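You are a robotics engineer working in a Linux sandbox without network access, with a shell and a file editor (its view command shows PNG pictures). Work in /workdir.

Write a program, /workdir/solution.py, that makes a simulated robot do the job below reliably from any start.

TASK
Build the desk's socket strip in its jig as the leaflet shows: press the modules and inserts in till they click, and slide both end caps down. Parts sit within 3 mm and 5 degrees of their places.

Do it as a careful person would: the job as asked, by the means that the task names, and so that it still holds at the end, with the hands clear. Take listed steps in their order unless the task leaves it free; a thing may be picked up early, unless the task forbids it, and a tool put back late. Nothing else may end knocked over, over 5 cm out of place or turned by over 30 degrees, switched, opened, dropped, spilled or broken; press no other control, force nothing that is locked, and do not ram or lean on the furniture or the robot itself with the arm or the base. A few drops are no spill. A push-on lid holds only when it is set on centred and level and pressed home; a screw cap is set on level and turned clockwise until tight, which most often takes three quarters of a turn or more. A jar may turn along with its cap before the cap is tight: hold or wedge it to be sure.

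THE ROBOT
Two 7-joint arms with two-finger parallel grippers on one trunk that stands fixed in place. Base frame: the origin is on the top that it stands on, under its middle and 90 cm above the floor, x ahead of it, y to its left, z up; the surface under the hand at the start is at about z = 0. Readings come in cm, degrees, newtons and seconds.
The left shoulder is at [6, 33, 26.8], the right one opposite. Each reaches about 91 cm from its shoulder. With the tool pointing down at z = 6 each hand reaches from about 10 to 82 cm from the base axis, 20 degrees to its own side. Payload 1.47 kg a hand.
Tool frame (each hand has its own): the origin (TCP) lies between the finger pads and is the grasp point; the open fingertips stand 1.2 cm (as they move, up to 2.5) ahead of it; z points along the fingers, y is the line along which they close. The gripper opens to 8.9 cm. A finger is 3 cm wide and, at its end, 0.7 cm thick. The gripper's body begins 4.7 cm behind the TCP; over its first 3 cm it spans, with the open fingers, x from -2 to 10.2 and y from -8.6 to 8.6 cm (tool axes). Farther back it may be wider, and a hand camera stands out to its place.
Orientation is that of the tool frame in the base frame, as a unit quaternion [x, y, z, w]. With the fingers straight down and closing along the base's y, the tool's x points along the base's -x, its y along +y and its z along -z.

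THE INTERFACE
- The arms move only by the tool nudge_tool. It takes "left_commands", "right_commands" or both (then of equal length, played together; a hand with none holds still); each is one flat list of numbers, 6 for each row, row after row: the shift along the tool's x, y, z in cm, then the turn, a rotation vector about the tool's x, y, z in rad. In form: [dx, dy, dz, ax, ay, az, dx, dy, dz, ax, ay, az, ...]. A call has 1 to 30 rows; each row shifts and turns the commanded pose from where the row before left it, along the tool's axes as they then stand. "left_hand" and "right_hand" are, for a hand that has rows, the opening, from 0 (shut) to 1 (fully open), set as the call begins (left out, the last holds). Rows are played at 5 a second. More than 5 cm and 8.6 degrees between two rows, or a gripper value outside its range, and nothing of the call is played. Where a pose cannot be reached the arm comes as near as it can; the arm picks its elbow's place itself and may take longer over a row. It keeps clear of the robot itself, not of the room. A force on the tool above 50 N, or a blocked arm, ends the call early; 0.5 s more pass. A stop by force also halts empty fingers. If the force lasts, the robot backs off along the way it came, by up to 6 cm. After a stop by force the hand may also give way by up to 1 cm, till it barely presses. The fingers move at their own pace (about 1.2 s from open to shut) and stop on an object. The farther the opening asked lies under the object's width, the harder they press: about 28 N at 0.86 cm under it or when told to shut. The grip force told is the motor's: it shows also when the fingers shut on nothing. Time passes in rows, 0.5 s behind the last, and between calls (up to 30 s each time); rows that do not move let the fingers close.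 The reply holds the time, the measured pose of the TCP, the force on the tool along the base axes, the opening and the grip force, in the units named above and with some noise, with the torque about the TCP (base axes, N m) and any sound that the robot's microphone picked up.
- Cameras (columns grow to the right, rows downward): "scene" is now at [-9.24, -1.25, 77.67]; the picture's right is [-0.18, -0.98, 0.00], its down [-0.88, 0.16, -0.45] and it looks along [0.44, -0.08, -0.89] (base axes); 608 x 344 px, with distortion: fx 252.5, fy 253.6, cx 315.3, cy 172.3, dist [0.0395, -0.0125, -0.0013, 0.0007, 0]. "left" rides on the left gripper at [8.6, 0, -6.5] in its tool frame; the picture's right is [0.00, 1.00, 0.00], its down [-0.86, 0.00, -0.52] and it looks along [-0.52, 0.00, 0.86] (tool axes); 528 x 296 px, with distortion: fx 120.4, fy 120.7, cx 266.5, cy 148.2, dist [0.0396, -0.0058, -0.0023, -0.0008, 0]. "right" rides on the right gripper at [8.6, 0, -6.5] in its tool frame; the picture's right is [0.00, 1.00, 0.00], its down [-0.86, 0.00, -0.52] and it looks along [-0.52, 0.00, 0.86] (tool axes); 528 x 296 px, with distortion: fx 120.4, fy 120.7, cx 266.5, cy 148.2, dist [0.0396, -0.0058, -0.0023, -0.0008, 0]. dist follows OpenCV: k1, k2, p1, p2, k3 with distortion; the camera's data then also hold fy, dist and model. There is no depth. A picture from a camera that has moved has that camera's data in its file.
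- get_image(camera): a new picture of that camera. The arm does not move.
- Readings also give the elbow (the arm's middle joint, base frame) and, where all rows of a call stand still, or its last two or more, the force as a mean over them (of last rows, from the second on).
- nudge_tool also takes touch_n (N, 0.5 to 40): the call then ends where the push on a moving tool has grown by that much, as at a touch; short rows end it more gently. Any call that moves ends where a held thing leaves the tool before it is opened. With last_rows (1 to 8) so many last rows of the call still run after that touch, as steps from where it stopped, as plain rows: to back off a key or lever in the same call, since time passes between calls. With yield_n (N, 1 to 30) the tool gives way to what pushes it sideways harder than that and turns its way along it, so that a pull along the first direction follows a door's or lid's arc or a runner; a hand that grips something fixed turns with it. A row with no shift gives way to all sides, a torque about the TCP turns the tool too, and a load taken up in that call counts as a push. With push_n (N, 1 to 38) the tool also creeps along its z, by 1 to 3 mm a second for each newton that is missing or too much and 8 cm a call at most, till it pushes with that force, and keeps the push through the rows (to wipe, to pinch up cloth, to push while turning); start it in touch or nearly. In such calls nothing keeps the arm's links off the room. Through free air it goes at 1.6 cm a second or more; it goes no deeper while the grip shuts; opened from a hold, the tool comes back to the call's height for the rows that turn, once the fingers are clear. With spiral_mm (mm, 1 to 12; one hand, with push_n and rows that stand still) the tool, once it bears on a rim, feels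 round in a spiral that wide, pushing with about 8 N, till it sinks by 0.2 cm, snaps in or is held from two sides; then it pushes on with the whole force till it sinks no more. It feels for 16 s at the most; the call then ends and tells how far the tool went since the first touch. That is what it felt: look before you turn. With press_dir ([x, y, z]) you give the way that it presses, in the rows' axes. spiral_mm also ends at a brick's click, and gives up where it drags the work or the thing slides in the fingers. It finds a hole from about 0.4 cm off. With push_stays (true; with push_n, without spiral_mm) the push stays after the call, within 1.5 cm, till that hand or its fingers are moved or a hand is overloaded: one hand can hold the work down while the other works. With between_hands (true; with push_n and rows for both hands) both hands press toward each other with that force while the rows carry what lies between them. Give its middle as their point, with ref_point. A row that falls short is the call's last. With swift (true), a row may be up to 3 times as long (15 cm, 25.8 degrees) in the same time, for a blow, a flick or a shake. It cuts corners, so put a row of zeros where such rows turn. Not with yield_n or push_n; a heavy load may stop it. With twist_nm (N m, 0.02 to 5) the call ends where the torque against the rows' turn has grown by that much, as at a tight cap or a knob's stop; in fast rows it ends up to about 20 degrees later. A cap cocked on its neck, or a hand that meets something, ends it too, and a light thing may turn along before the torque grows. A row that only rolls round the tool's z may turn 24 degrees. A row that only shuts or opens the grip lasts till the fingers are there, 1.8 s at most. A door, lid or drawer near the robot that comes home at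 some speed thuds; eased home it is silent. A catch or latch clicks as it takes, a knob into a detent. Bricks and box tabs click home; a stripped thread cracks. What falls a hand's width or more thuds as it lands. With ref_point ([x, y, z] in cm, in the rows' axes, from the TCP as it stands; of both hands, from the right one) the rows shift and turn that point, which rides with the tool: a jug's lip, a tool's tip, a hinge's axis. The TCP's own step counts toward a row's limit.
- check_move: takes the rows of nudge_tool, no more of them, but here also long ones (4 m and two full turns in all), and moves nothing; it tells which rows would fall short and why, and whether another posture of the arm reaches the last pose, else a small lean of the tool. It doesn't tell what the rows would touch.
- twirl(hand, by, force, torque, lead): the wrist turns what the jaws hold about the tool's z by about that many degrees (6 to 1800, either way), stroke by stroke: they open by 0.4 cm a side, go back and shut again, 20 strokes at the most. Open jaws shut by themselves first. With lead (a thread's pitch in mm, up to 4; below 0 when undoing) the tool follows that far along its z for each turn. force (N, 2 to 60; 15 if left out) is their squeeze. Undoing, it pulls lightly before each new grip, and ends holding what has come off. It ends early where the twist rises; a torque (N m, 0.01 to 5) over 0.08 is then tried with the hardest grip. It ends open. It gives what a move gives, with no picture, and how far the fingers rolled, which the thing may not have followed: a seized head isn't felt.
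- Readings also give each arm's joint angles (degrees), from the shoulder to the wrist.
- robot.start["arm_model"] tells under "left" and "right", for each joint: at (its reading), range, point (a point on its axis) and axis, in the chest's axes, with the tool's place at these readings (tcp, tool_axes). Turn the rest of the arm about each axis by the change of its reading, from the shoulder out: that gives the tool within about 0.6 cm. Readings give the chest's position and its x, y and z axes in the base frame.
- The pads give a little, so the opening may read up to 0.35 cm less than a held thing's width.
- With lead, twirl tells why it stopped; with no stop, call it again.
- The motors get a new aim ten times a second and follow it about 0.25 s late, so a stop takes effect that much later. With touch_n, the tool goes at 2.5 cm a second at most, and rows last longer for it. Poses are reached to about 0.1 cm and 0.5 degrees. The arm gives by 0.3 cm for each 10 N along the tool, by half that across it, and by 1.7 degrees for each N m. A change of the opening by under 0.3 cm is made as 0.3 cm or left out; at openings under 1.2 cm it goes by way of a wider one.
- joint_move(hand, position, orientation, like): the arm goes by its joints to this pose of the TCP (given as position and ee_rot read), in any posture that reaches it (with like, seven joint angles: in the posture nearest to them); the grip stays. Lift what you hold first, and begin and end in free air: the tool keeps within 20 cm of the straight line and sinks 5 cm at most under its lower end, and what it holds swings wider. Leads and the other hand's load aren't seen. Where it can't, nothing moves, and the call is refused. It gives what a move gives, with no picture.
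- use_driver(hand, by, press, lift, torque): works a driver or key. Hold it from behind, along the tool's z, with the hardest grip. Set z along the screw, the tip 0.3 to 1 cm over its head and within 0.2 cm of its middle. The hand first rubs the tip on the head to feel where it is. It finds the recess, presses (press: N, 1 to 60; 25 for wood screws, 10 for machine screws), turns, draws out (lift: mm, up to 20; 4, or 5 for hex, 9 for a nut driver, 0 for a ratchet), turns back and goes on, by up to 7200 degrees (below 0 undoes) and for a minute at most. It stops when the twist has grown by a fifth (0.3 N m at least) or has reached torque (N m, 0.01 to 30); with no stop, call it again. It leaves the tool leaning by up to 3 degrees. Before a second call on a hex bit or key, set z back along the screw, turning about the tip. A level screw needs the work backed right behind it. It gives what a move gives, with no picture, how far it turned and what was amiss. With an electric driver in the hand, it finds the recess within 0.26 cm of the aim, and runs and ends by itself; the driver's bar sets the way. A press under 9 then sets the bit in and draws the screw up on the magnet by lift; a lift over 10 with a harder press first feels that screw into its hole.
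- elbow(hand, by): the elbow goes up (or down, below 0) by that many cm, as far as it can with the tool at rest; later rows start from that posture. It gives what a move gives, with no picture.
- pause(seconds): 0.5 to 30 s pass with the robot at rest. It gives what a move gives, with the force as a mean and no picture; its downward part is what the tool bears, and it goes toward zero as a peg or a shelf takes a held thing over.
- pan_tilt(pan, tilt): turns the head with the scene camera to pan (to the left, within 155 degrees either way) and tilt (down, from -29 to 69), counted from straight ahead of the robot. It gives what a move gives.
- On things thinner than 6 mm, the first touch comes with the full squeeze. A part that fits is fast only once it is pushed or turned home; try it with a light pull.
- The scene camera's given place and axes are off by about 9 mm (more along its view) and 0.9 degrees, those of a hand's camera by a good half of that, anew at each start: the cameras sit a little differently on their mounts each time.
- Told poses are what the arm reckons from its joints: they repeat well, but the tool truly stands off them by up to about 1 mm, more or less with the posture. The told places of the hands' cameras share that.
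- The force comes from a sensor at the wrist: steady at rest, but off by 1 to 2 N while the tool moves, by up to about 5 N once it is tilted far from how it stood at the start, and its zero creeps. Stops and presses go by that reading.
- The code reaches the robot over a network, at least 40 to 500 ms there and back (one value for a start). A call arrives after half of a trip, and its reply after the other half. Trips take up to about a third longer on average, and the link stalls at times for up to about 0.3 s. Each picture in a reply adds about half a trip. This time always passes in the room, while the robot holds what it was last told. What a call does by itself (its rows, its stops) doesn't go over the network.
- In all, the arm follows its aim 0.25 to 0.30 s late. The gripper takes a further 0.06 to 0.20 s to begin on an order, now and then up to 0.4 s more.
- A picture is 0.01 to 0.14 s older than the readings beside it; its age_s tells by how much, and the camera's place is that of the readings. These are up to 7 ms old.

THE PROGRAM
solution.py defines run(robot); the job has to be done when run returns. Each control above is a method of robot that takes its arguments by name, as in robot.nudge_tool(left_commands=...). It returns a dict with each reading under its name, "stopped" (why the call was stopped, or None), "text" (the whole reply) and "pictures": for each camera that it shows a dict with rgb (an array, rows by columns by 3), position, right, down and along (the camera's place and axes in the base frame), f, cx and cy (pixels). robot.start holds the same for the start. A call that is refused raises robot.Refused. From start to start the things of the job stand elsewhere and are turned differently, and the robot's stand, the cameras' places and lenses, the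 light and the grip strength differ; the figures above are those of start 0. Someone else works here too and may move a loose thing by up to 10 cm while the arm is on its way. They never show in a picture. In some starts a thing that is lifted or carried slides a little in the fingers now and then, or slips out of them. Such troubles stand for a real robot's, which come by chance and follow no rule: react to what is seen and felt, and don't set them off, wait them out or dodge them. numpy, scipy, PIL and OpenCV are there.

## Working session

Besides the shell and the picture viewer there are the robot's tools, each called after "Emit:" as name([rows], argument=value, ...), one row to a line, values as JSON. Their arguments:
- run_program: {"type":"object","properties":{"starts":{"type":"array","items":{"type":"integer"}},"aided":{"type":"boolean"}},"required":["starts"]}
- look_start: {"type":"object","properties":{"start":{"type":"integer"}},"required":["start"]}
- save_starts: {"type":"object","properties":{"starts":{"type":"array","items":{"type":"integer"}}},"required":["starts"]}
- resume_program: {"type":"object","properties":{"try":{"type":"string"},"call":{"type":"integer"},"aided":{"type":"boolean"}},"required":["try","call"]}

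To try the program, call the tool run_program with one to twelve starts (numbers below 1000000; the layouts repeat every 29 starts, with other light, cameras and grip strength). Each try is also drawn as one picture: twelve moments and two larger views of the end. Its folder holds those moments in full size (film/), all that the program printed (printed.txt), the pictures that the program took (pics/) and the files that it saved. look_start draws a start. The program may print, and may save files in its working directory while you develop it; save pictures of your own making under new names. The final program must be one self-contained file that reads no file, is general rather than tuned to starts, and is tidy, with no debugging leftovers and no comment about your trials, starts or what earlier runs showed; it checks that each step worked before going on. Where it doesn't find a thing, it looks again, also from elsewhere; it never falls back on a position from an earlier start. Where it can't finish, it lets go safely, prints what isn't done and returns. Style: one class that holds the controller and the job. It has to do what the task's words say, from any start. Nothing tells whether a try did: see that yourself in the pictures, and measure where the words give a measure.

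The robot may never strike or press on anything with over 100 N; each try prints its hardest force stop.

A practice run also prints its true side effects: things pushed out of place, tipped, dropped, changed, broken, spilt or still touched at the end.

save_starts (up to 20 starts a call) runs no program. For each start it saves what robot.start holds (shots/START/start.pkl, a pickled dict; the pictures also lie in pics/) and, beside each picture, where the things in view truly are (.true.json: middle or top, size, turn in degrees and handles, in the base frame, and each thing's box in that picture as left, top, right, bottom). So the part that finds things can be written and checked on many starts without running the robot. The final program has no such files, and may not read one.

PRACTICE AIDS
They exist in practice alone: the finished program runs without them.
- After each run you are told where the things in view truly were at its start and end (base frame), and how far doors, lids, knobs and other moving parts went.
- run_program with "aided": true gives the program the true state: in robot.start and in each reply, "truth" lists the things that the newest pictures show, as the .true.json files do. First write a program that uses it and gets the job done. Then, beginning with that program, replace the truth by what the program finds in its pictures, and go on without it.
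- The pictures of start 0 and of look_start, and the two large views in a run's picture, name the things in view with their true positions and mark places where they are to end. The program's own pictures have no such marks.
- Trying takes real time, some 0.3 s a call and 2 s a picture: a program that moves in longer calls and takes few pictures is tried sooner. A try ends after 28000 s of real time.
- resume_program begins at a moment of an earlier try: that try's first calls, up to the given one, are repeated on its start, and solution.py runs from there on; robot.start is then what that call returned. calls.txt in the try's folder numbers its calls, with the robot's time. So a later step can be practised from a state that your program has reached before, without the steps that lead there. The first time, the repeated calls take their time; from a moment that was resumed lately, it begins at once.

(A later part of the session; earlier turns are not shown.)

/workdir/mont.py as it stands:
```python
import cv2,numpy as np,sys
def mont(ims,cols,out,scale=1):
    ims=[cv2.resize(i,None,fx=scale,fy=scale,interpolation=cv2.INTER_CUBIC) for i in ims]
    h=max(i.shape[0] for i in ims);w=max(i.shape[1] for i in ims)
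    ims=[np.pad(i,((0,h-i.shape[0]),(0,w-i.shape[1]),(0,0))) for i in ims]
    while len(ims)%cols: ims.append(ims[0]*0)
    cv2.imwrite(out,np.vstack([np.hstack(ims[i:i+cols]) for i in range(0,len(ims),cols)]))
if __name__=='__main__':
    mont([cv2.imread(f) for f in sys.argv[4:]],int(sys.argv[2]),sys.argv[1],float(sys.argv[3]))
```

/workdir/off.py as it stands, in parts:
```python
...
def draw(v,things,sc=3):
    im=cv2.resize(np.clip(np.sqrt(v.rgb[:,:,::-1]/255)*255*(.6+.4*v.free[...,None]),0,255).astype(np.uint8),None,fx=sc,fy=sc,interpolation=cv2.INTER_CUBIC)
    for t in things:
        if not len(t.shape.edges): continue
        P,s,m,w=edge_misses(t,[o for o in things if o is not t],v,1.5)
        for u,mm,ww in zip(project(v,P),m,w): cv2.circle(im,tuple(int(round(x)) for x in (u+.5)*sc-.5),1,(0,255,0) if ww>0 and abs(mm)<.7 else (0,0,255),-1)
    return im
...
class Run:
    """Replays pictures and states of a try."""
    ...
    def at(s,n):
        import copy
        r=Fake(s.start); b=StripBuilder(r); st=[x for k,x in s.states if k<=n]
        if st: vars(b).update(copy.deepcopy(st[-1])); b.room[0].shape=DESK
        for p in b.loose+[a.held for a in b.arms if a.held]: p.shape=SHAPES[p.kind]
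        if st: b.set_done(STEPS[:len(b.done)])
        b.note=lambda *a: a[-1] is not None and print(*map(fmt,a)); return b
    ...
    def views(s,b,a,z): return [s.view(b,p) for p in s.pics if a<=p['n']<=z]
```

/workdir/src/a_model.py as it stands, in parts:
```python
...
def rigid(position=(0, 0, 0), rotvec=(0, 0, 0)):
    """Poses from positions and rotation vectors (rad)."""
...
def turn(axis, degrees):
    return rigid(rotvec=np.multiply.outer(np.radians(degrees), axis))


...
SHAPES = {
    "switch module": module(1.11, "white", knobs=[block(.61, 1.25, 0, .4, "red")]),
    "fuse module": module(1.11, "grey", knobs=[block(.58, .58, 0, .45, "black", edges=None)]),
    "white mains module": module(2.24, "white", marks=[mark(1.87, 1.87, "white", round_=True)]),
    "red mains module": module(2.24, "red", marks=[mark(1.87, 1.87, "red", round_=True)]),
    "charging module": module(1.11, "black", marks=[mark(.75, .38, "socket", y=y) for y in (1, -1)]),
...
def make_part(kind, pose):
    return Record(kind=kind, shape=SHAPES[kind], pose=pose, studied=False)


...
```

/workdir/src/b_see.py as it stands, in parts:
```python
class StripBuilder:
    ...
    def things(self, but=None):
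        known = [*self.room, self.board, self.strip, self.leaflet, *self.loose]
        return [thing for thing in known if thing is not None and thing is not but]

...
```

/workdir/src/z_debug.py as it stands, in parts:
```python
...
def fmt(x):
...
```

```bash
cd /workdir && cat src/a_model.py
```

```text
"""Builds the desk's socket strip in its jig, in the order that the leaflet shows.

The hand cameras are calibrated on the board and the channel. Parts are found by
comparing box models with the pictures, stood upright where they lie, set into
their slots and pressed home. Lengths are in cm and angles in degrees; a pose is
a 4 x 4 matrix in the base frame.
"""
from collections import Counter
from contextlib import suppress
from itertools import islice, product
from types import SimpleNamespace as Record

import cv2
import numpy as np
from numpy.linalg import inv, norm
from scipy.optimize import minimize
from scipy.spatial.transform import Rotation

X, Y, Z = np.eye(3)


# ---------------------------------------------------------------- geometry

def rigid(position=(0, 0, 0), rotvec=(0, 0, 0)):
    """Poses from positions and rotation vectors (rad)."""
    position, rotvec = np.broadcast_arrays(position, rotvec)
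    pose = np.zeros(position.shape[:-1] + (4, 4))
    axes = Rotation.from_rotvec(np.array(rotvec, float).reshape(-1, 3)).as_matrix()
    pose[..., :3, :3] = axes.reshape(position.shape + (3,))
    pose[..., :3, 3] = position
    pose[..., 3, 3] = 1
    return pose


def turn(axis, degrees):
    return rigid(rotvec=np.multiply.outer(np.radians(degrees), axis))


def frame(position, x, y, z):
    return rigid(position, Rotation.from_matrix(np.array([x, y, z]).T).as_rotvec())


def place(pose):
    return pose[..., :3, 3]


def rotvec(pose):
    return Rotation.from_matrix(pose[..., :3, :3]).as_rotvec()


def carry(pose, points):
    """Points given in the frame of a pose, in the frame that the pose is given in."""
    if pose.ndim == 2:
        return points @ pose[:3, :3].T + place(pose)
    return np.atleast_2d(points) @ pose[:, :3, :3].transpose(0, 2, 1) + place(pose)[:, None]


def stepped(pose, step, pivot):
    """The pose shifted by step[:3] and turned by step[3:] about the pivot."""
    return rigid(pivot + step[..., :3], step[..., 3:]) @ rigid(-pivot) @ pose


def apart(a, b):
    """Distance and angle between two poses."""
    return norm(place(a) - place(b)), np.degrees(norm(rotvec(inv(a) @ b)))


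def unit(vectors):
    return vectors / (norm(vectors, axis=-1, keepdims=True) + 1e-12)


def lean(axis):
    """Angle between a direction and straight up."""
    return np.degrees(np.arccos(np.clip(axis[..., 2], -1, 1)))


def bearing(vector):
    return np.degrees(np.arctan2(vector[..., 1], vector[..., 0]))


def wrap(degrees):
    return (degrees + 180) % 360 - 180


def lattice(*ticks):
    return np.stack(np.meshgrid(*ticks, indexing="ij"), -1).astype(float)


def downward(position, heading):
    """The tool pointing down; the heading leads from its camera to its fingers."""
    return rigid(position) @ turn(Z, heading) @ turn(Y, 180)


# ------------------------------------------------------------------ colours

# A colour is (red against blue, purple against green, brightness) of the log
# picture, counted from the board's. Each paint has a mean and a spread, first
# for faces that look up and then for shaded ones.
COLOUR_AXES = np.array([[1, .5, 0], [0, -1, 1], [-1, .5, 0]], np.float32)
PAINTS = {
    "board": [(0, -.01, 0, .06, .045, .35), (0, -.01, 0, .06, .045, .35)],
    "desk": [(.27, .19, .58, .03, .025, .28), (.27, .18, .10, .03, .025, .28)],
    "white": [(.165, .205, .78, .03, .025, .25), (.17, .18, .17, .035, .03, .30)],
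    "grey": [(.125, .205, .33, .03, .025, .22), (.13, .155, -.25, .04, .035, .28)],
    "black": [(.13, .21, -.38, .045, .035, .27), (.14, .13, -1.08, .09, .065, .35)],
    "red": [(1.12, .60, -.27, .30, .10, .33), (1.30, .66, -1.05, .33, .17, .45)],
    "yellow": [(1.26, -.17, .58, .25, .11, .25), (1.58, -.35, .14, .30, .13, .30)],
    "blue": [(-.66, .275, .03, .18, .05, .25), (-.90, .18, -.67, .22, .08, .30)],
    "wood": [(.70, .20, .10, .20, .08, .40), (.70, .20, -.50, .20, .08, .40)],
    "metal": [(.20, .21, .50, .08, .04, .60), (.20, .20, -.60, .09, .05, .80)],
    "socket": [(.20, .20, -.20, .50, .10, .50), (.20, .20, -.20, .50, .10, .50)],
    "yellow hole": [(1.62, -.26, -.50, .30, .16, .40), (1.62, -.26, -.50, .30, .16, .40)],
}
PAINT = {name: 2 * i for i, name in enumerate(PAINTS)}
MEANS, SPREADS = np.split(np.array(list(PAINTS.values()), np.float32).reshape(-1, 6), 2, axis=1)
MISMATCH = 5.0
VAGUENESS = np.repeat([1.8 * (name == "metal") for name in PAINTS], 2).astype(np.float32)


def colours_of(rgb):
    """The colour at each pixel; one on a blurred border takes that of the nearer side."""
    soft = cv2.GaussianBlur(rgb, (0, 0), .7)
    steep = np.log(cv2.GaussianBlur(norm(np.gradient(soft, axis=(0, 1)), axis=(0, 3)), (0, 0), .7) + 3)
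    rows, columns = np.float32(np.indices(steep.shape) - np.clip(7 * np.array(np.gradient(steep)), -1.5, 1.5))
    return np.log(cv2.remap(soft, columns, rows, cv2.INTER_LINEAR) + 8) @ COLOUR_AXES


def paint_costs(colours):
    """How badly each colour suits each paint, up to MISMATCH."""
    cost = sum(((colours[..., k, None] - MEANS[:, k]) / SPREADS[:, k]) ** 2 for k in range(3))
    return np.minimum(cost / 2 + VAGUENESS, MISMATCH)


# ------------------------------------------------------------------- shapes

def block(half_x, half_y, bottom, top, paint, x=0, y=0, edges="all"):
    """A box; edges tells which of its edges show crisply: "all", "top" or None."""
    return Record(low=np.array([x - half_x, y - half_y, bottom]),
                  high=np.array([x + half_x, y + half_y, top]), paint=PAINT[paint], edges=edges)


def mark(half_x, half_y, paint, x=0, y=0, round_=False):
    """A hole or a print on a top face."""
    return Record(at=np.array([x, y, 0.]), half=np.array([half_x, half_y, 0.]),
                  paint=PAINT[paint] + 1, round=round_)


def box_edges(low, high, top_only):
    """Rows of a point and a direction along the edges of a box."""
    rows = []
    for axis in range(2 if top_only else 3):
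        ticks = [[low[0], high[0]], [low[1], high[1]], [high[2]] if top_only else [low[2], high[2]]]
        count = int(np.clip((high[axis] - low[axis]) / .4, 1, 45))
        ticks[axis] = np.linspace(low[axis], high[axis], count + 2)[1:-1]
        rows += [np.r_[point, np.eye(3)[axis]] for point in lattice(*ticks).reshape(-1, 3)]
    return rows


def make_shape(blocks, marks=(), rounding=0):
    rows = [row for b in blocks if b.edges for row in box_edges(b.low, b.high, b.edges == "top")]
    for m in marks:
        if m.round:
            spokes = turn(Z, np.arange(0, 360, 18))
            rows += list(np.c_[m.at + m.half * spokes[:, :3, 0], spokes[:, :3, 1]])
        elif m.paint != PAINT["socket"] + 1:
            rows += box_edges(m.at - m.half, m.at + m.half, True)
    low, high = np.min([b.low for b in blocks], 0), np.max([b.high for b in blocks], 0)
    return Record(blocks=list(blocks), marks=list(marks), edges=np.reshape(rows, (-1, 6)), low=low,
                  high=high, middle=(low + high) / 2, radius=norm(high - low) / 2, rounding=rounding)


def joined(shape, other, pose):
    """A shape with another one added at a pose that keeps the boxes square."""
    blocks = []
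    for b in other.blocks:
        corners = carry(pose, np.array([b.low, b.high]))
        blocks.append(Record(low=corners.min(0), high=corners.max(0), paint=b.paint, edges=b.edges and "top"))
    marks = [Record(**{**vars(m), "at": carry(pose, m.at)}) for m in other.marks]
    return make_shape(shape.blocks + blocks, shape.marks + marks)


def module(half_x, paint, knobs=(), marks=()):
    return make_shape([block(half_x, 2.45, -1, 0, paint), block(half_x - .16, 2.19, -4.15, -1, paint), *knobs], marks)


def channel():
    def wall(half_x, half_y, x, y):
        return block(half_x, half_y, -3.6, 0, "metal", x, y, "top")

    blocks = [block(12.3, 2.27, -3.6, -3.3, "metal", edges=None)]
    for side in (1, -1):
        blocks += [wall(13.6, .16, 0, 2.43 * side), wall(.21, 2.27, 12.51 * side, 0)]
        for cheek in (1, -1):
            blocks += [wall(.24, .55, 12.96 * side, 1.72 * cheek), wall(.2, .835, 13.4 * side, 1.435 * cheek)]
    dividers = (-10.125, -7.875, -3.375, 1.125, 5.625, 7.875)
    return make_shape(blocks + [block(.09, 2.27, -3.3, -.4, "black", x, edges="top") for x in dividers])


# A part's origin is the middle of its top, with x along the channel once it is
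# in. Its first block is the head, by which it is held, and its second the body.
SHAPES = {
    "switch module": module(1.11, "white", knobs=[block(.61, 1.25, 0, .4, "red")]),
    "fuse module": module(1.11, "grey", knobs=[block(.58, .58, 0, .45, "black", edges=None)]),
    "white mains module": module(2.24, "white", marks=[mark(1.87, 1.87, "white", round_=True)]),
    "red mains module": module(2.24, "red", marks=[mark(1.87, 1.87, "red", round_=True)]),
    "charging module": module(1.11, "black", marks=[mark(.75, .38, "socket", y=y) for y in (1, -1)]),
    "network module": module(2.24, "yellow", marks=[mark(.76, .84, "yellow hole", x=x) for x in (1.1, -1.1)]),
    "network insert": make_shape([block(.85, .95, -.9, 0, "blue"), block(.7, .79, -2.36, -.9, "blue")],
                                 [mark(.58, .45, "socket")]),
    "end cap": make_shape([block(1.34, 2.56, -1, 0, "black"), block(.72, 2.56, -4.52, -1, "black", x=.62),
                           block(.19, 1.12, -4.52, -1, "black", x=-.81),
                           block(.26, .55, -4.52, -1, "black", x=-.36, edges=None)]),
}
BOARD_TOP, RIM = .8, 4.4
BOARD = make_shape([block(14, 31, -BOARD_TOP, 0, "board", edges="top")])
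DESK = make_shape([block(200, 200, -9, 0, "desk", edges=None)])
CHANNEL = channel()
JIG = make_shape([block(10.2, 3.8, -3.6, -2.2, "wood", edges=None)])
JIG_ON_BOARD = rigid((-7, 0, RIM - BOARD_TOP)) @ turn(Z, -90)
LEAFLET = make_shape([block(.5, 22, 0, 30, "white", x=.5, edges=None)])
COLUMN = make_shape([block(6.5, 6.5, -9, 36, "white", edges=None)], rounding=6.5)
HEAD_POLE = make_shape([block(5, 5, -9, top, "grey", x, edges=None) for x, top in ((0, 13), (-4, 80))], rounding=5)
FENCE = make_shape([block(50, 100, -9, 30, "white", x=77, edges=None)]
                   + [block(50, 50, -9, 28, "white", x=58, y=y, edges=None) for y in (103, -103)])
RESTS = np.array([np.eye(4), turn(Y, 90), turn(X, 90), turn(X, 180), turn(Y, -90), turn(X, -90)])


def slot(kind, along, top=1., entry=3.2, ways=(0, 180), press=20, fingers=3.2, clicks=True):
    """A part's place in the channel's frame; its foot meets the opening entry cm above that."""
    return Record(kind=kind, poses=rigid((along, 0, top)) @ turn(Z, ways), entry=entry,
                  press=press, fingers=fingers, clicks=clicks)


# The leaflet's steps; the channel's x runs from the robot's left to its right.
STEPS = [
    slot("switch module", -11.25),
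    slot("fuse module", -9),
    slot("white mains module", -5.625),
    slot("white mains module", -1.125),
    slot("red mains module", 3.375),
    slot("charging module", 6.75),
    slot("network module", 10.125),
    slot("network insert", 9.025, top=1.9, entry=1.5, press=24, fingers=0),
    slot("network insert", 11.225, top=1.9, entry=1.5, press=24, fingers=0),
    slot("end cap", -13.75, entry=3.6, ways=[180], press=10, clicks=False),
    slot("end cap", 13.75, entry=3.6, ways=[0], press=10, clicks=False),
]

# Where the left camera stands and what it faces, on the board; mirrored for the right one.
SURVEY = [((2, 38, 23), (-3, 15, 0)), ((15, 26, 23), (0, 20, 0)), ((15, 8, 23), (0, 12, 0)),
          ((-2, 0, 16), (-10, 0, 0)), ((-7, -8, 16), (-7, 10, 0)), ((0, 14, 23), (0, 30, 0)),
          ((-15, 4, 23), (0, 14, 0)), ((-13, 24, 23), (5, 28, 0)), ((-7, 8, 16), (-7, -10, 0))]


def make_part(kind, pose):
    return Record(kind=kind, shape=SHAPES[kind], pose=pose, studied=False)


def middle(thing):
    return carry(thing.pose, thing.shape.middle)


def is_perched(part):
    """Whether a part is too high to be resting on the ground."""
    return middle(part)[2] > 3.8


def distance(things, points, limit=10.):
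    """Distance from each point to the nearest of the things, up to a limit; below zero inside one."""
    nearest = np.full(len(points), limit)
    for thing in things:
        offset, rounding = points - middle(thing), thing.shape.rounding
        near = np.flatnonzero(np.einsum("ij,ij->i", offset, offset) < (thing.shape.radius + limit) ** 2)
        local = carry(inv(thing.pose), points[near]).T.copy()
        for b in thing.shape.blocks if len(near) else []:
            out = np.maximum(b.low[:, None] - local, local - b.high[:, None]) + rounding
            gap = norm(np.maximum(out, 0), axis=0) + np.minimum(out.max(0), 0) - rounding
            nearest[near] = np.minimum(nearest[near], gap)
    return nearest


def overlap(part, others):
    """How deep a part and the other things reach into each other."""
    own = np.vstack([carry(part.pose, part.shape.edges[:, :3]), middle(part)])
    theirs = np.vstack([carry(other.pose, other.shape.edges[:, :3]) for other in others])
    return -min(distance(others, own).min(), distance([part], theirs).min())


def cast(shape, poses, eyes, rays):
    """For each pose and ray: how many ray lengths away the shape is hit, and on what paint."""
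    back = inv(poses).astype(np.float32)
    start = (back[:, :3, :3] @ np.atleast_2d(eyes).T.astype(np.float32) + back[:, :3, 3:]).transpose(1, 0, 2)
    way = (back[:, :3, :3] @ rays.T.astype(np.float32)).transpose(1, 0, 2)
    slope = 1 / np.where(way == 0, np.float32(1e-9), way)
    upward = abs(poses[:, 2, :3]).argmax(1), np.arange(len(poses))
    depth = np.full(way.shape[1:], 1e3, np.float32)
    paint = np.zeros(depth.shape, np.int8)
    for b in shape.blocks:
        first, second = ((np.float32(corner)[:, None, None] - start) * slope for corner in (b.low, b.high))
        near = np.minimum(first, second)
        enter = near.max(0)
        hit = (enter < np.maximum(first, second).min(0)) & (enter < depth) & (enter > 0)
        depth = np.where(hit, enter, depth)
        paint = np.where(hit, np.int8(b.paint) + (near[upward] < enter), paint)
    if shape.marks:
        spot = start + depth * way
        for m in shape.marks:
            x, y, z = abs(spot - np.float32(m.at)[:, None, None])
            inside = x * x + y * y < m.half[0] ** 2 if m.round else (x < m.half[0]) & (y < m.half[1])
            paint[inside & (z < .01)] = m.paint
    return depth, paint


def render(things, eyes, rays):
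    """Depth and paint of what each ray meets first."""
    depth, paint = np.full(len(rays), 1e3), np.full(len(rays), PAINT["desk"])
    ways = unit(rays)
    for thing in things:
        offset = middle(thing) - eyes
        passing = (offset * offset).sum(-1) - (offset * ways).sum(-1) ** 2
        near = np.flatnonzero(passing < thing.shape.radius ** 2)
        if len(near):
            (d,), (p,) = cast(thing.shape, thing.pose[None], eyes if eyes.ndim == 1 else eyes[near], rays[near])
            closer = d < depth[near]
            depth[near[closer]], paint[near[closer]] = d[closer], p[closer]
    return depth, paint


# ----------------------------------------------------------- hand and arm

FULL_OPENING = 8.89
LOW, HIGH = 8.2, 12          # travelling heights: over the strip, and over a part that stands on it
GIVE = .02                   # how far the hand yields sideways for each newton
NARROW, WIDE = .6, 1.4       # how much wider than a part the fingers open around it


def fingertip(opening):
    """How far the fingertips stand ahead of the TCP; they swing on links."""
    return np.sqrt(5.5 ** 2 - (opening / 2 - .9) ** 2) - 2.99


def finger_points(opening):
    """Points on the finger on the tool's +y side, which thickens towards its knuckle."""
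    x, outer, back = lattice(np.linspace(-1.5, 1.5, 9), [0, .5, 1], [0, .4, .8, 1.2, 1.6, 2, 3, 4, 5, 6]).reshape(-1, 3).T
    return np.c_[x, opening / 2 + outer * np.interp(back, [0, 4, 6], [.7, 2.5, 4.2]), fingertip(opening) - back]


BODY_POINTS = np.vstack([points.reshape(-1, 3) for points in (
    lattice(np.linspace(-2.5, 4, 5), np.linspace(-5.2, 5.2, 7), [-4.5, -6]),
    lattice(np.linspace(-4, 4, 5), np.linspace(-5.2, 5.2, 7), [-7.5, -10, -12.5, -15]),
    lattice([6.5, 8.4, 10.2], [-2.4, -.8, .8, 2.4], [-4.8, -7, -10]))])


def hand_points(opening):
    finger = finger_points(opening)
    return np.vstack([finger, finger * (1, -1, 1)])


def head_pinches(part, axes):
    """Where the pads take a part along these axes: by its head, or by its foot if it is upside down."""
    box = part.shape.blocks[0 if part.pose[2, 2] > -.7 else 1]
    point = np.r_[(box.low + box.high)[:2] / 2, box.low[2] + .5]
    return [Record(axis=axis, point=point, width=(box.high - box.low)[axis], slack=0) for axis in axes]


def corner_pinches(part):
    """Where the pads take a part by its highest corner; there it may be narrower by the slack."""
    size = part.shape.high - part.shape.low
    corner = np.clip(3 * part.pose[2, :3], -1, 1) * np.maximum(size / 2 - 1.1, 0)
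    return [Record(axis=axis, point=part.shape.middle + corner * (np.arange(3) != axis), width=size[axis],
                   slack=min(size[axis] / 2, 1.3)) for axis in range(3)]


def chain(arm, joints):
    """For rows of joint angles: the tool's pose, a point on each joint's axis, and that axis."""
    pose, points, axes = np.eye(4), [], []
    for angle, point, axis in zip(np.radians(joints - arm.zero).T, arm.points, arm.axes):
        pose = pose @ rigid(point, np.outer(angle, axis)) @ rigid(-point)
        points.append(carry(pose, point)[:, 0])
        axes.append(pose[:, :3, :3] @ axis)
    return pose @ arm.tool, np.stack(points, 1), np.stack(axes, 1)


def solve(arm, goals):
    """Elbow-up joint angles for tool poses, and how awkward they are (inf if out of reach)."""
    goals = np.reshape(goals, (-1, 4, 4))
    azimuth = bearing(place(goals) - 20 * goals[:, :3, 2] - arm.points[0])
    joints = np.tile([0, 10, 0, 120, 0, 50, 0.], (len(goals), 1))
    joints[:, 0] = -arm.side * azimuth
    joints[:, 6] = arm.side * wrap(bearing(goals[:, :3, 1]) + 90 - azimuth)
    for _ in range(25):
        tools, points, axes = chain(arm, joints)
        error = np.c_[(place(goals) - place(tools)) / 30, rotvec(goals @ inv(tools))]
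        reached = norm(error, axis=1) < 1e-3
        if reached.all():
            break
        rates = np.concatenate([np.cross(axes, place(tools)[:, None] - points) / 30, axes], -1)
        rates[:, 2] = 0
        damped = rates.transpose(0, 2, 1) @ rates + 1e-3 * np.eye(6)
        step = np.degrees(rates @ np.linalg.solve(damped, error[..., None]))[..., 0]
        joints += step / np.maximum(abs(step).max(1, keepdims=True) / 20, 1)
    joints[:, 6] = wrap(joints[:, 6])
    spare = np.minimum(joints - arm.limits[:, 0], arm.limits[:, 1] - joints).min(1)
    straight = np.minimum(joints[:, 3] - 35, abs(joints[:, 5]))
    strain = np.maximum(20 - spare, 0) / 10 + np.maximum(25 - straight, 0) / 10
    return joints, np.where(reached & (spare > 5), strain, np.inf)


def leeway(arm, tools):
    """How much farther the hand is from the shoulders and the head's pole than the robot insists on."""
    own, other, pole = arm.points[0], arm.points[0] * (1, -1, 1), np.zeros(3)
    rules = [(other, -22 * Z, 17.6), (other, -6 * Z, 14.5), (own, -2 * Z, 12.3), (pole, -6 * Z, 8.5),
             (pole, 8 * X - 12 * Z, 4.5)]
    return np.min([norm((carry(tools.reshape(-1, 4, 4), point) - post)[:, 0, :2], axis=1) - room
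                   for post, point, room in rules], 0)


def outline(opening, load=None):
    """Points on the hand and on its load, in the tool's frame, with the room that each needs."""
    points = [BODY_POINTS, hand_points(opening)] + ([carry(load.pose, load.shape.edges[:, :3])] if load else [])
    points = np.vstack(points)
    return points, .6 * (np.arange(len(points)) < len(BODY_POINTS))


def hand_gap(things, tools, opening, load=None):
    """For each pose of the tool, how near the hand comes to the things."""
    points, room = outline(opening, load)
    gaps = distance(things, carry(tools.reshape(-1, 4, 4), points).reshape(-1, 3), 3.)
    return (gaps.reshape(-1, len(points)) - room).min(1)


def wrist_gap(things, arm, joints):
    """For each row of joint angles, how near the wrist and the forearm come to the things."""
    tools, points, _ = chain(arm, joints)
    balls = np.concatenate([carry(tools, np.outer([-17, -21, -25], Z)), points[:, 5:6],
                            .7 * points[:, 5:6] + .3 * points[:, 3:4]], 1)
    gaps = distance([thing for thing in things if thing is not arm.column], balls.reshape(-1, 3))
    return (gaps.reshape(len(joints), -1) - [5, 5, 5, 7.5, 6.5]).min(1)


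# ----------------------------------------------------------------- pictures

def project(view, points):
    """Pixels of points in the base frame."""
    local = carry(inv(view.pose), points)
    depth = np.maximum(local[..., 2], .01)
    x, y = np.clip(local[..., 0] / depth, -2.4, 2.4), np.clip(local[..., 1] / depth, -1.5, 1.5)
    k1, k2, p1, p2, k3 = view.dist
    r2 = x * x + y * y
    bulge = 1 + r2 * (k1 + r2 * (k2 + r2 * k3))
    bent = np.stack([x * bulge + 2 * p1 * x * y + p2 * (r2 + 2 * x * x),
                     y * bulge + 2 * p2 * x * y + p1 * (r2 + 2 * y * y)], -1)
    return np.where((r2 < 5)[..., None], bent * view.focal + view.centre, -9).astype(np.float32)


def sample(image, pixels, mode=cv2.INTER_LINEAR):
    flat = pixels.reshape(-1, 2)
    rows = np.pad(flat, ((0, 256 - len(flat) % 256), (0, 0))).reshape(-1, 256, 2)
    values = cv2.remap(image, rows, None, mode).reshape(-1, *image.shape[2:])
    return values[:len(flat)].reshape(pixels.shape[:-1] + image.shape[2:])


def edge_misses(thing, others, view, reach):
    """Seeks a thing's visible edges within reach pixels of where they should be.

    Gives the edge points, how many pixels each moves across its edge per cm of
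    shift, by how many pixels it misses, and a weight that is zero if not found.
    """
    eye = place(view.pose)
    points = carry(thing.pose, thing.shape.edges[:, :3])
    shown = sample(view.free, project(view, points)) > 0
    points = points[shown]
    rays = points - eye
    across = unit(np.cross(rays, thing.shape.edges[shown, 3:] @ thing.pose[:3, :3].T))
    pixel = (rays @ view.pose[:3, 2] / view.focal[0])[:, None]
    beside = np.vstack([rays + side * pixel * across for side in (0, -.6, .6)])
    depth, paint = (a.reshape(3, -1) for a in render([thing, *others], eye, beside))
    rgb = np.exp((MEANS + view.tint) @ inv(COLOUR_AXES))
    change = rgb[paint[2]] - rgb[paint[1]]
    shown = (depth[0] > 1 - .05 / norm(rays, axis=1)) & (norm(change, axis=1) > 10)
    points, across, pixel, change = points[shown], across[shown], pixel[shown], change[shown]

    offsets = np.arange(-reach - 1, reach + 1.1, .5)
    pixels = project(view, points[:, None] + offsets[:, None] * (pixel * across)[:, None])
    profile = (sample(view.rgb, pixels, cv2.INTER_CUBIC) * unit(change)[:, None]).sum(-1)
    rise = profile[:, 2:] - profile[:, :-2]
    peaks = rise[:, 1:-1] * ((rise[:, 1:-1] >= rise[:, 2:]) & (rise[:, 1:-1] > rise[:, :-2]))
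    best, row = (peaks * np.exp(-.5 * (offsets[2:-2] / reach) ** 2)).argmax(1), np.arange(len(points))
    before, top, after = (rise[row, best + k] for k in range(3))
    miss = offsets[best + 2] + np.clip(.25 * (before - after) / np.minimum(before - 2 * top + after, -1e-6), -.5, .5)
    weight = np.clip((peaks[row, best] - 2.5) / 16, 0, 1) * sample(view.free, pixels).min(1)
    return points, across / pixel, miss, weight


def sensitivity(points, slope, pivot):
    """How the misses change with a shift and with a turn about the pivot."""
    return np.c_[slope, np.cross(points - pivot, slope)]


def robust_step(rows, miss, weight, reach, stiffness, start=0):
    step = np.zeros(rows.shape[1]) + start
    for scale in (1, .5, .25, .2):
        trust = weight / (1 + ((miss - rows @ step) / (scale * reach)) ** 2)
        step = np.linalg.solve(rows.T * trust @ rows + np.diag(stiffness), rows.T * trust @ miss)
    return step


ANY_WAY, LEVEL, FLAT, SHIFT = (np.eye(6)[list(ways)] for ways in (range(6), (0, 1, 2, 5), (0, 1, 5), range(3)))
STIFFNESS = np.array([1, 1, 1, 10, 10, 10.])


def fit_edges(thing, others, views, freedom, reaches=(3, 2, 2), firmness=1):
    """Moves a thing within its freedom onto its edges; gives the share of them that agree.

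    For that share each view may shift a little, since the arm is not exactly where it reckons.
    """
    start, pivot, step = thing.pose, middle(thing), np.zeros(len(freedom))
    for reach in reaches:
        found = [edge_misses(thing, others, view, reach) for view in views]
        points, slope, miss, weight = map(np.concatenate, zip(*found))
        rows = sensitivity(points, slope, middle(thing)) @ freedom.T
        miss = miss + rows @ step
        step = robust_step(rows, miss, weight, reach, firmness * freedom ** 2 @ STIFFNESS, step)
        thing.pose = stepped(start, step @ freedom, pivot)
    miss = miss - rows @ step
    for own in np.split(np.arange(len(miss)), np.cumsum([len(f[0]) for f in found])[:-1]):
        miss[own] -= slope[own] @ robust_step(slope[own], miss[own], weight[own], reach, np.full(3, 100))
    return ((abs(miss) < .6) & (weight > 0)).sum() / max(len(miss), 10)


def probe(view, targets, others):
    """For rays to the targets: how far off the others are, and what each paint gains on them."""
    eye = place(view.pose)
    pixels, rays = project(view, targets), unit(targets - eye)
    depth, paint = render(others, eye, rays)
    cost, row = paint_costs(sample(view.colour, pixels) - view.tint), np.arange(len(rays))
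    behind = np.min([cost[:, :PAINT["white"]].min(1), cost[row, paint], cost[row, paint ^ 1]], 0)
    return Record(free=sample(view.free, pixels) > 0, eyes=np.tile(eye, (len(rays), 1)), rays=rays,
                  depth=depth, cost=cost, gain=behind[:, None] - cost)


def evidence(centre, radius, others, views, count):
    """Probes a ball with so many rays from each view."""
    index = np.arange(count)
    disc = radius * np.sqrt((index + .5) / count)[:, None] * turn(Z, 137.508 * index)[:, :2, 0]
    found = []
    for view in views:
        ahead = centre - place(view.pose)
        right = unit(np.cross(view.pose[:3, 1], ahead))
        found.append(vars(probe(view, centre + disc @ [right, unit(np.cross(ahead, right))], others)))
    return Record(area=np.pi * radius ** 2 / count,
                  **{key: np.concatenate([seen[key][seen["free"]] for seen in found]) for key in found[0]})


def judge(shape, poses, seen):
    """For each pose: the gain, the share of its rays that suit it, and the area in sight."""
    depth, paint = cast(shape, poses, seen.eyes, seen.rays)
    shown, row = depth < np.minimum(seen.depth + .2, 999), np.arange(len(seen.rays))
    count = shown.sum(1)
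    suits = ((seen.cost[row, paint] < MISMATCH) & (seen.gain[row, paint] > -1.5) & shown).sum(1)
    return (seen.gain[row, paint] * shown).sum(1) * seen.area, suits / np.maximum(count, 1), count * seen.area


def pattern(view, pairs):
    """The steps in colour from each point of the first half to its partner in the second, as a unit vector."""
    soft = np.log(cv2.GaussianBlur(view.rgb, (0, 0), 1.5, sigmaY=.8) + 15)
    first, second = np.split(sample(soft, project(view, pairs)), 2, axis=-2)
    return unit(np.tanh((second - first) @ (COLOUR_AXES * np.float32((4, 2, 2)))).reshape(*pairs.shape[:-2], -1))


def best_views(views, point, count):
    """The nearest views that have the point and its surroundings in sight."""
    around = point + 2.5 * np.array([X, -X, Y, -Y, Z])
    hidden = [5 - int(sample(view.free, project(view, around)).sum()) for view in views]
    order = np.argsort([norm(place(view.pose) - point) + 12 * n for view, n in zip(views, hidden)])
    return [views[k] for k in order if hidden[k] < 3][:count]
```

```bash
cd /workdir && grep -n -E "approach|SETBACK|^move" runs/015_start158/log.txt | cut -c1-170 | sed -n 8,40p; cat off.py; cat t9.py
```

```text
354:approach 2 1.00 [-0.07 -0.17 -0.13] 1.67 network insert [ 35.12 -16.8    2.06] yaw 44.1 lean 0 g/a 2.8 su 0.81 sh 0.78
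393:approach 2 0.93 [ 0.02 -0.12 -0.08] 2.08 network insert [37.08  6.23  2.07] yaw 69.4 lean 0 g/a 3.2 su 0.88 sh 0.81
439:move end cap [14.54 25.66  3.17] yaw -71.0 lean 0 g/a 3.7 su 0.97 sh 0.84 right axis 1 cost 5.6/0.0 tip [-1.18  0.   -1.05] z [-0.91  0.   -0.42] to [31.59 17.16  5.3
446:approach 1 0.27 [ 0.1  -0.17  0.  ] 0.04 end cap [14.64 25.49  3.17] yaw -70.9 lean 0 g/a 3.7 su 0.97 sh 0.84
447:SETBACK a part has been moved
461:move end cap [14.57 25.68  3.13] yaw -70.8 lean 0 g/a 3.8 su 0.97 sh 0.79 right axis 1 cost 5.6/0.0 tip [-1.18  0.   -1.05] z [-0.91  0.   -0.42] to [31.59 17.16  5.3
467:approach 1 0.32 [ 0.1  -0.15  0.  ] 0.79 end cap [14.67 25.52  3.13] yaw -71.6 lean 0 g/a 3.8 su 0.97 sh 0.79
468:SETBACK a part has been moved
482:move end cap [14.58 25.63  3.17] yaw -71.0 lean 0 g/a 3.9 su 0.98 sh 0.82 right axis 1 cost 5.6/0.0 tip [-1.18  0.   -1.05] z [-0.91  0.   -0.42] to [31.59 17.16  5.3
490:approach 1 0.29 [ 0.1  -0.11  0.  ] 0.09 end cap [14.67 25.52  3.17] yaw -70.9 lean 0 g/a 3.9 su 0.98 sh 0.82
491:SETBACK a part has been moved
505:move end cap [14.59 25.61  3.25] yaw -71.4 lean 0 g/a 3.8 su 0.97 sh 0.86 right axis 1 cost 5.4/0.0 tip [-0.53  0.   -1.81] z [-0.71  0.   -0.71] to [ 31.66 -16.84   
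511:SETBACK the arm was held up
515:move end cap [14.59 25.61  3.25] yaw -71.4 lean 0 g/a 3.8 su 0.97 sh 0.86 right axis 1 cost 5.4/0.0 tip [-1.18  0.   -1.05] z [-0.91  0.   -0.42] to [31.59 17.16  5.3
520:approach 1 0.26 [ 0.09 -0.08  0.  ] 0.38 end cap [14.68 25.53  3.25] yaw -71.8 lean 0 g/a 3.8 su 0.97 sh 0.86
521:SETBACK a part has been moved
541:move end cap [14.55 25.65  3.14] yaw -71.0 lean 0 g/a 3.7 su 0.97 sh 0.85 right axis 1 cost 5.6/0.0 tip [-1.18  0.   -1.05] z [-0.91  0.   -0.42] to [31.59 17.16  5.3
547:approach 1 0.33 [ 0.11 -0.13  0.  ] 0.39 end cap [14.66 25.52  3.14] yaw -71.4 lean 0 g/a 3.7 su 0.97 sh 0.85
548:SETBACK a part has been moved
567:move end cap [14.55 25.65  3.17] yaw -71.6 lean 0 g/a 3.8 su 0.97 sh 0.85 right axis 1 cost 5.6/0.0 tip [-1.18  0.   -1.05] z [-0.91  0.   -0.42] to [31.59 17.16  5.3
573:approach 1 0.34 [ 0.13 -0.11  0.  ] 0.11 end cap [14.68 25.54  3.17] yaw -71.7 lean 0 g/a 3.8 su 0.97 sh 0.85
574:SETBACK a part has been moved
593:move end cap [14.55 25.66  3.16] yaw -71.6 lean 0 g/a 3.8 su 0.96 sh 0.80 right axis 1 cost 5.6/0.0 tip [-1.18  0.   -1.05] z [-0.91  0.   -0.42] to [31.59 17.16  5.3
599:approach 1 0.30 [ 0.13 -0.12  0.  ] 0.27 end cap [14.68 25.53  3.16] yaw -71.3 lean 0 g/a 3.8 su 0.96 sh 0.80
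600:SETBACK a part has been moved
614:move end cap [14.58 25.66  3.21] yaw -70.9 lean 0 g/a 3.7 su 0.96 sh 0.85 right axis 1 cost 5.8/0.0 tip [-1.18  0.   -1.05] z [-0.91  0.   -0.42] to [31.59 17.16  5.3
620:approach 1 0.36 [ 0.09 -0.16 -0.  ] 0.10 end cap [14.67 25.49  3.21] yaw -71.0 lean 0 g/a 3.7 su 0.96 sh 0.85
621:SETBACK a part has been moved
635:move end cap [14.57 25.65  3.16] yaw -71.2 lean 0 g/a 3.8 su 0.97 sh 0.75 right axis 1 cost 5.6/0.0 tip [-1.18  0.   -1.05] z [-0.91  0.   -0.42] to [31.59 17.16  5.3
641:approach 1 0.32 [ 0.09 -0.13  0.  ] 0.34 end cap [14.65 25.52  3.16] yaw -70.8 lean 0 g/a 3.8 su 0.97 sh 0.75
642:SETBACK a part has been moved
659:move end cap [14.59 25.64  3.22] yaw -71.1 lean 0 g/a 3.7 su 0.96 sh 0.84 right axis 1 cost 5.8/0.0 tip [-1.18  0.   -1.05] z [-0.91  0.   -0.42] to [31.59 17.16  5.3
665:approach 1 0.35 [ 0.1  -0.14  0.  ] 0.70 end cap [14.68 25.5   3.22] yaw -71.8 lean 0 g/a 3.7 su 0.96 sh 0.84
import pickle,sys,time,glob,numpy as np,cv2
np.set_printoptions(suppress=True,precision=2,linewidth=200)
src=''.join(open(f).read() for f in sorted(glob.glob('/workdir/src/[a-y]_*.py')))
import os
open(f'/tmp/prog{os.getpid()}.tmp','w').write(src); os.replace(f'/tmp/prog{os.getpid()}.tmp','/tmp/prog.py'); sys.path.insert(0,'/tmp'); sys.dont_write_bytecode=True
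from prog import *
import prog, cam
from mont import mont
class Fake:
    def __init__(s,st): s.start=st
    def get_image(s,camera): return {'pictures':{camera:s.p}}
def load(S,f=None):
    L=pickle.load(open(f or f'runs/006_start{S}/log.pkl','rb')); r=Fake(cam.start(S)); b=StripBuilder(r); V=[]
    for p in L:
        r.p=p; b.reading=p['state']; arm=b.arms[p['hand']=='right']; v=b.snap(arm); v.arm=arm; v.tag=p['tag']; v.state=p['state']; V.append(v)
    return b,V
def draw(v,things,sc=3):
    im=cv2.resize(np.clip(np.sqrt(v.rgb[:,:,::-1]/255)*255*(.6+.4*v.free[...,None]),0,255).astype(np.uint8),None,fx=sc,fy=sc,interpolation=cv2.INTER_CUBIC)
    for t in things:
        if not len(t.shape.edges): continue
        P,s,m,w=edge_misses(t,[o for o in things if o is not t],v,1.5)
        for u,mm,ww in zip(project(v,P),m,w): cv2.circle(im,tuple(int(round(x)) for x in (u+.5)*sc-.5),1,(0,255,0) if ww>0 and abs(mm)<.7 else (0,0,255),-1)
    return im
def desc(p): return f"{p.kind[:9]:9s} {middle(p)} yaw {bearing(p.pose[:3,1])-90:.0f} lean {lean(p.pose[:3,2]):.0f}"+(f" g{p.gain:.0f} g/a {p.gain/max(p.area,1e-6):.1f} su {p.suits:.2f} sh {p.sharp:.2f}" if hasattr(p,'sharp') else '')

def same(p,q): return p.kind==q.kind and min(apart(p.pose,q.pose@turn(Z,a))[1] for a in ([0] if 'cap' in p.kind else [0,180]))<25
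def rival(p): return max([0]+[q.gain*q.sharp for q in p.rivals if not same(p,q)])/(p.gain*p.sharp)
def crops(b,V,p,n=7,sc=5,r=24,edges=True):
    out=[]
    for v in best_views(V,middle(p),n):
        u=project(v,middle(p)).round().astype(int); M=np.array([[1/sc,0,u[0]-r],[0,1/sc,u[1]-r]])
        im=cv2.warpAffine(np.clip(np.sqrt(v.rgb[:,:,::-1]/200)*255,0,255).astype(np.uint8),M,(2*r*sc,2*r*sc),flags=cv2.INTER_CUBIC|cv2.WARP_INVERSE_MAP)
        if edges:
            P,s,m,w=edge_misses(p,b.things(p),v,1.5)
            for q,mm,ww in zip(project(v,P),m,w): cv2.circle(im,tuple(int(round(x)) for x in (q-u+r)*sc),1,(0,255,0) if ww>0 and abs(mm)<.7 else (0,0,255) if ww>0 else (255,0,255),-1)
        out.append(im)
    return out+[np.zeros((2*r*sc,2*r*sc,3),np.uint8)]*(n-len(out))
def crops(b,V,p,n=6,size=280,edges=True,others=None):
    out=[]
    for v in best_views(V,middle(p),n):
        q=project(v,carry(p.pose,p.shape.edges[:,:3])); u=(q.max(0)+q.min(0))/2; r=np.ptp(q,axis=0).max()*.62; sc=size/2/r; M=np.array([[1/sc,0,u[0]-r],[0,1/sc,u[1]-r]])
        im=cv2.warpAffine(np.clip(np.sqrt(v.rgb[:,:,::-1]/200)*255,0,255).astype(np.uint8),M,(size,size),flags=cv2.INTER_CUBIC|cv2.WARP_INVERSE_MAP)
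        if edges:
            P,s,m,w=edge_misses(p,others or b.things(p),v,2)[:4]; Q=P+s/(s*s).sum(1)[:,None]*m[:,None]
            f=lambda q: tuple(int(round(x)) for x in (q-u+r)*sc)
            for q,q2,mm,ww in zip(project(v,P),project(v,Q),m,w):
                c=(0,255,0) if ww>0 and abs(mm)<.6 else (0,0,255) if ww>0 else (255,0,255); cv2.circle(im,f(q),1,c,-1)
                if ww>0: cv2.line(im,f(q),f(q2),c)
        cv2.putText(im,v.arm.name[0],(3,15),0,.5,(255,0,0)); out.append(im)
    return out+[np.zeros((size,size,3),np.uint8)]*(n-len(out))
exec(open('/workdir/src/z_debug.py').read().split('class Spy')[0])
def many(f):
    out=[]
    with open(f,'rb') as h:
        while True:
            try: out.append(pickle.load(h))
            except EOFError: return out
class Run:
    """Replays pictures and states of a try."""
    def __init__(s,name):
        s.d=glob.glob(f'/workdir/runs/{name}')[0]; s.start=pickle.load(open(s.d+'/start.pkl','rb')); s.pics=many(s.d+'/pics.pkl'); s.states=many(s.d+'/states.pkl') if os.path.exists(s.d+'/states.pkl') else []
    def at(s,n):
        import copy
        r=Fake(s.start); b=StripBuilder(r); st=[x for k,x in s.states if k<=n]
        if st: vars(b).update(copy.deepcopy(st[-1])); b.room[0].shape=DESK
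        for p in b.loose+[a.held for a in b.arms if a.held]: p.shape=SHAPES[p.kind]
        if st: b.set_done(STEPS[:len(b.done)])
        b.note=lambda *a: a[-1] is not None and print(*map(fmt,a)); return b
    def view(s,b,p):
        b.robot.p=p; b.reading=p['state']; arm=b.arms[p['hand']=='right']; v=b.snap(arm); v.arm=arm; v.n=p['n']; return v
    def views(s,b,a,z): return [s.view(b,p) for p in s.pics if a<=p['n']<=z]
from off import *
R=Run(sys.argv[1]); a,z=map(int,sys.argv[2:4]); b=R.at(a); V=R.views(b,a,z); c=np.array(list(map(float,sys.argv[4:7])))
t=Record(shape=make_shape([block(3.5,3.5,-2,2,'white')]),pose=rigid(c))
o=crops(b,V,t,6,400,False); cv2.imwrite('/tmp/o.png',np.vstack([np.hstack(o[:3]),np.hstack(o[3:])]))
```

```bash
cd /workdir && sed -n 432,450p runs/015_start158/log.txt | cut -c1-200; grep -h "^approach" runs/01[2-5]*/log.txt | grep -v 015_start158 | awk '{print $2, $3}' | sort -k2 -n | awk '$2<0.6' | uniq -c | head -50; grep -E "^approach" runs/01[2-5]*/log.txt | grep -v 015_start158 | awk '$3<0.55' | cut -c1-190
```

```text
  .315 pic 69
  .316 t464.1 joint r [21.89, 18.63, 9.78] F[-0.5, 0.0, -0.2] w8.88/0.1   
  .317 pic 70
  .318 t466.8 joint r [14.4, 15.35, 9.85] F[-0.3, 0.0, 0.0] w8.88/0.1   
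  .319 pic 71
[14.07 25.62  2.1 ] -0.11 1.91 end cap [14.54 25.66  3.17] yaw -71.0 lean 0 g/a 3.7 su 0.97 sh 0.84
part end cap [14.54 25.66  3.17] yaw -71.0 lean 0 g/a 3.7 su 0.97 sh 0.84
move end cap [14.54 25.66  3.17] yaw -71.0 lean 0 g/a 3.7 su 0.97 sh 0.84 right axis 1 cost 5.6/0.0 tip [-1.18  0.   -1.05] z [-0.91  0.   -0.42] to [31.59 17.16  5.32] up [0. 0. 1.]
  .320 t469.5 nudge r [14.41, 15.36, 9.84] F[-0.3, 0.1, 0.0] w6.48/0.1 {'right_hand': 0.73}  
  .321 t472.5 joint r [21.47, 22.82, 15.5] F[-1.7, 0.0, -0.5] w6.48/0.1   
  .322 t473.5 joint r [20.54, 26.8, 11.51] F[-1.8, -0.1, -0.4] w6.48/0.1   
  .323 pic 72
  .324 t474.7 joint r [14.87, 24.78, 10.51] F[-1.5, 0.1, -0.7] w6.48/0.1   
  .325 pic 73
approach 1 0.27 [ 0.1  -0.17  0.  ] 0.04 end cap [14.64 25.49  3.17] yaw -70.9 lean 0 g/a 3.7 su 0.97 sh 0.84
SETBACK a part has been moved
  .326 t475.8 nudge r [14.85, 24.76, 14.18] F[-1.6, -0.1, -0.5] w6.48/0.2   
===== end cap call 326 cpu 20.15 missing {'end cap': 1}
study [14.64 25.49  3.17]
      1 1 0.26
      1 1 0.27
      1 1 0.29
      2 1 0.30
      3 1 0.31
      3 1 0.32
      2 1 0.33
      1 1 0.34
      4 1 0.35
      1 1 0.36
      1 2 0.51
      1 2 0.53
      1 2 0.56
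      1 2 0.57
      1 2 0.59
runs/013_start136/log.txt:approach 2 0.53 [-0.1  -0.02  0.38] 0.00 fuse module [21.32  1.52  5.42] yaw -89.9 lean 140 g/a 1.5 su 0.94 sh 0.57
runs/013_start137/log.txt:approach 2 0.51 [ 0.03 -0.04  0.03] 5.58 network insert [33.66 16.32  2.09] yaw 43.2 lean 0 g/a 2.8 su 0.83 sh 0.66
```

```bash
cd /workdir && cat > t22.py <<'E'
from off import *
R=Run('015_start158'); b=R.at(326); V=R.views(b,322,325)
p=make_part('end cap', rigid((14.64,25.49,3.17))@turn(Z,-70.9)@rigid(-SHAPES['end cap'].middle))
print(fmt(p)); b.loose.append(p)
cv2.imwrite('/tmp/o.png',np.vstack([draw(v,b.things(),2) for v in V]))
E
python3 t22.py
```

```text
end cap [14.64 25.49  3.17] yaw -70.9 lean 0
```

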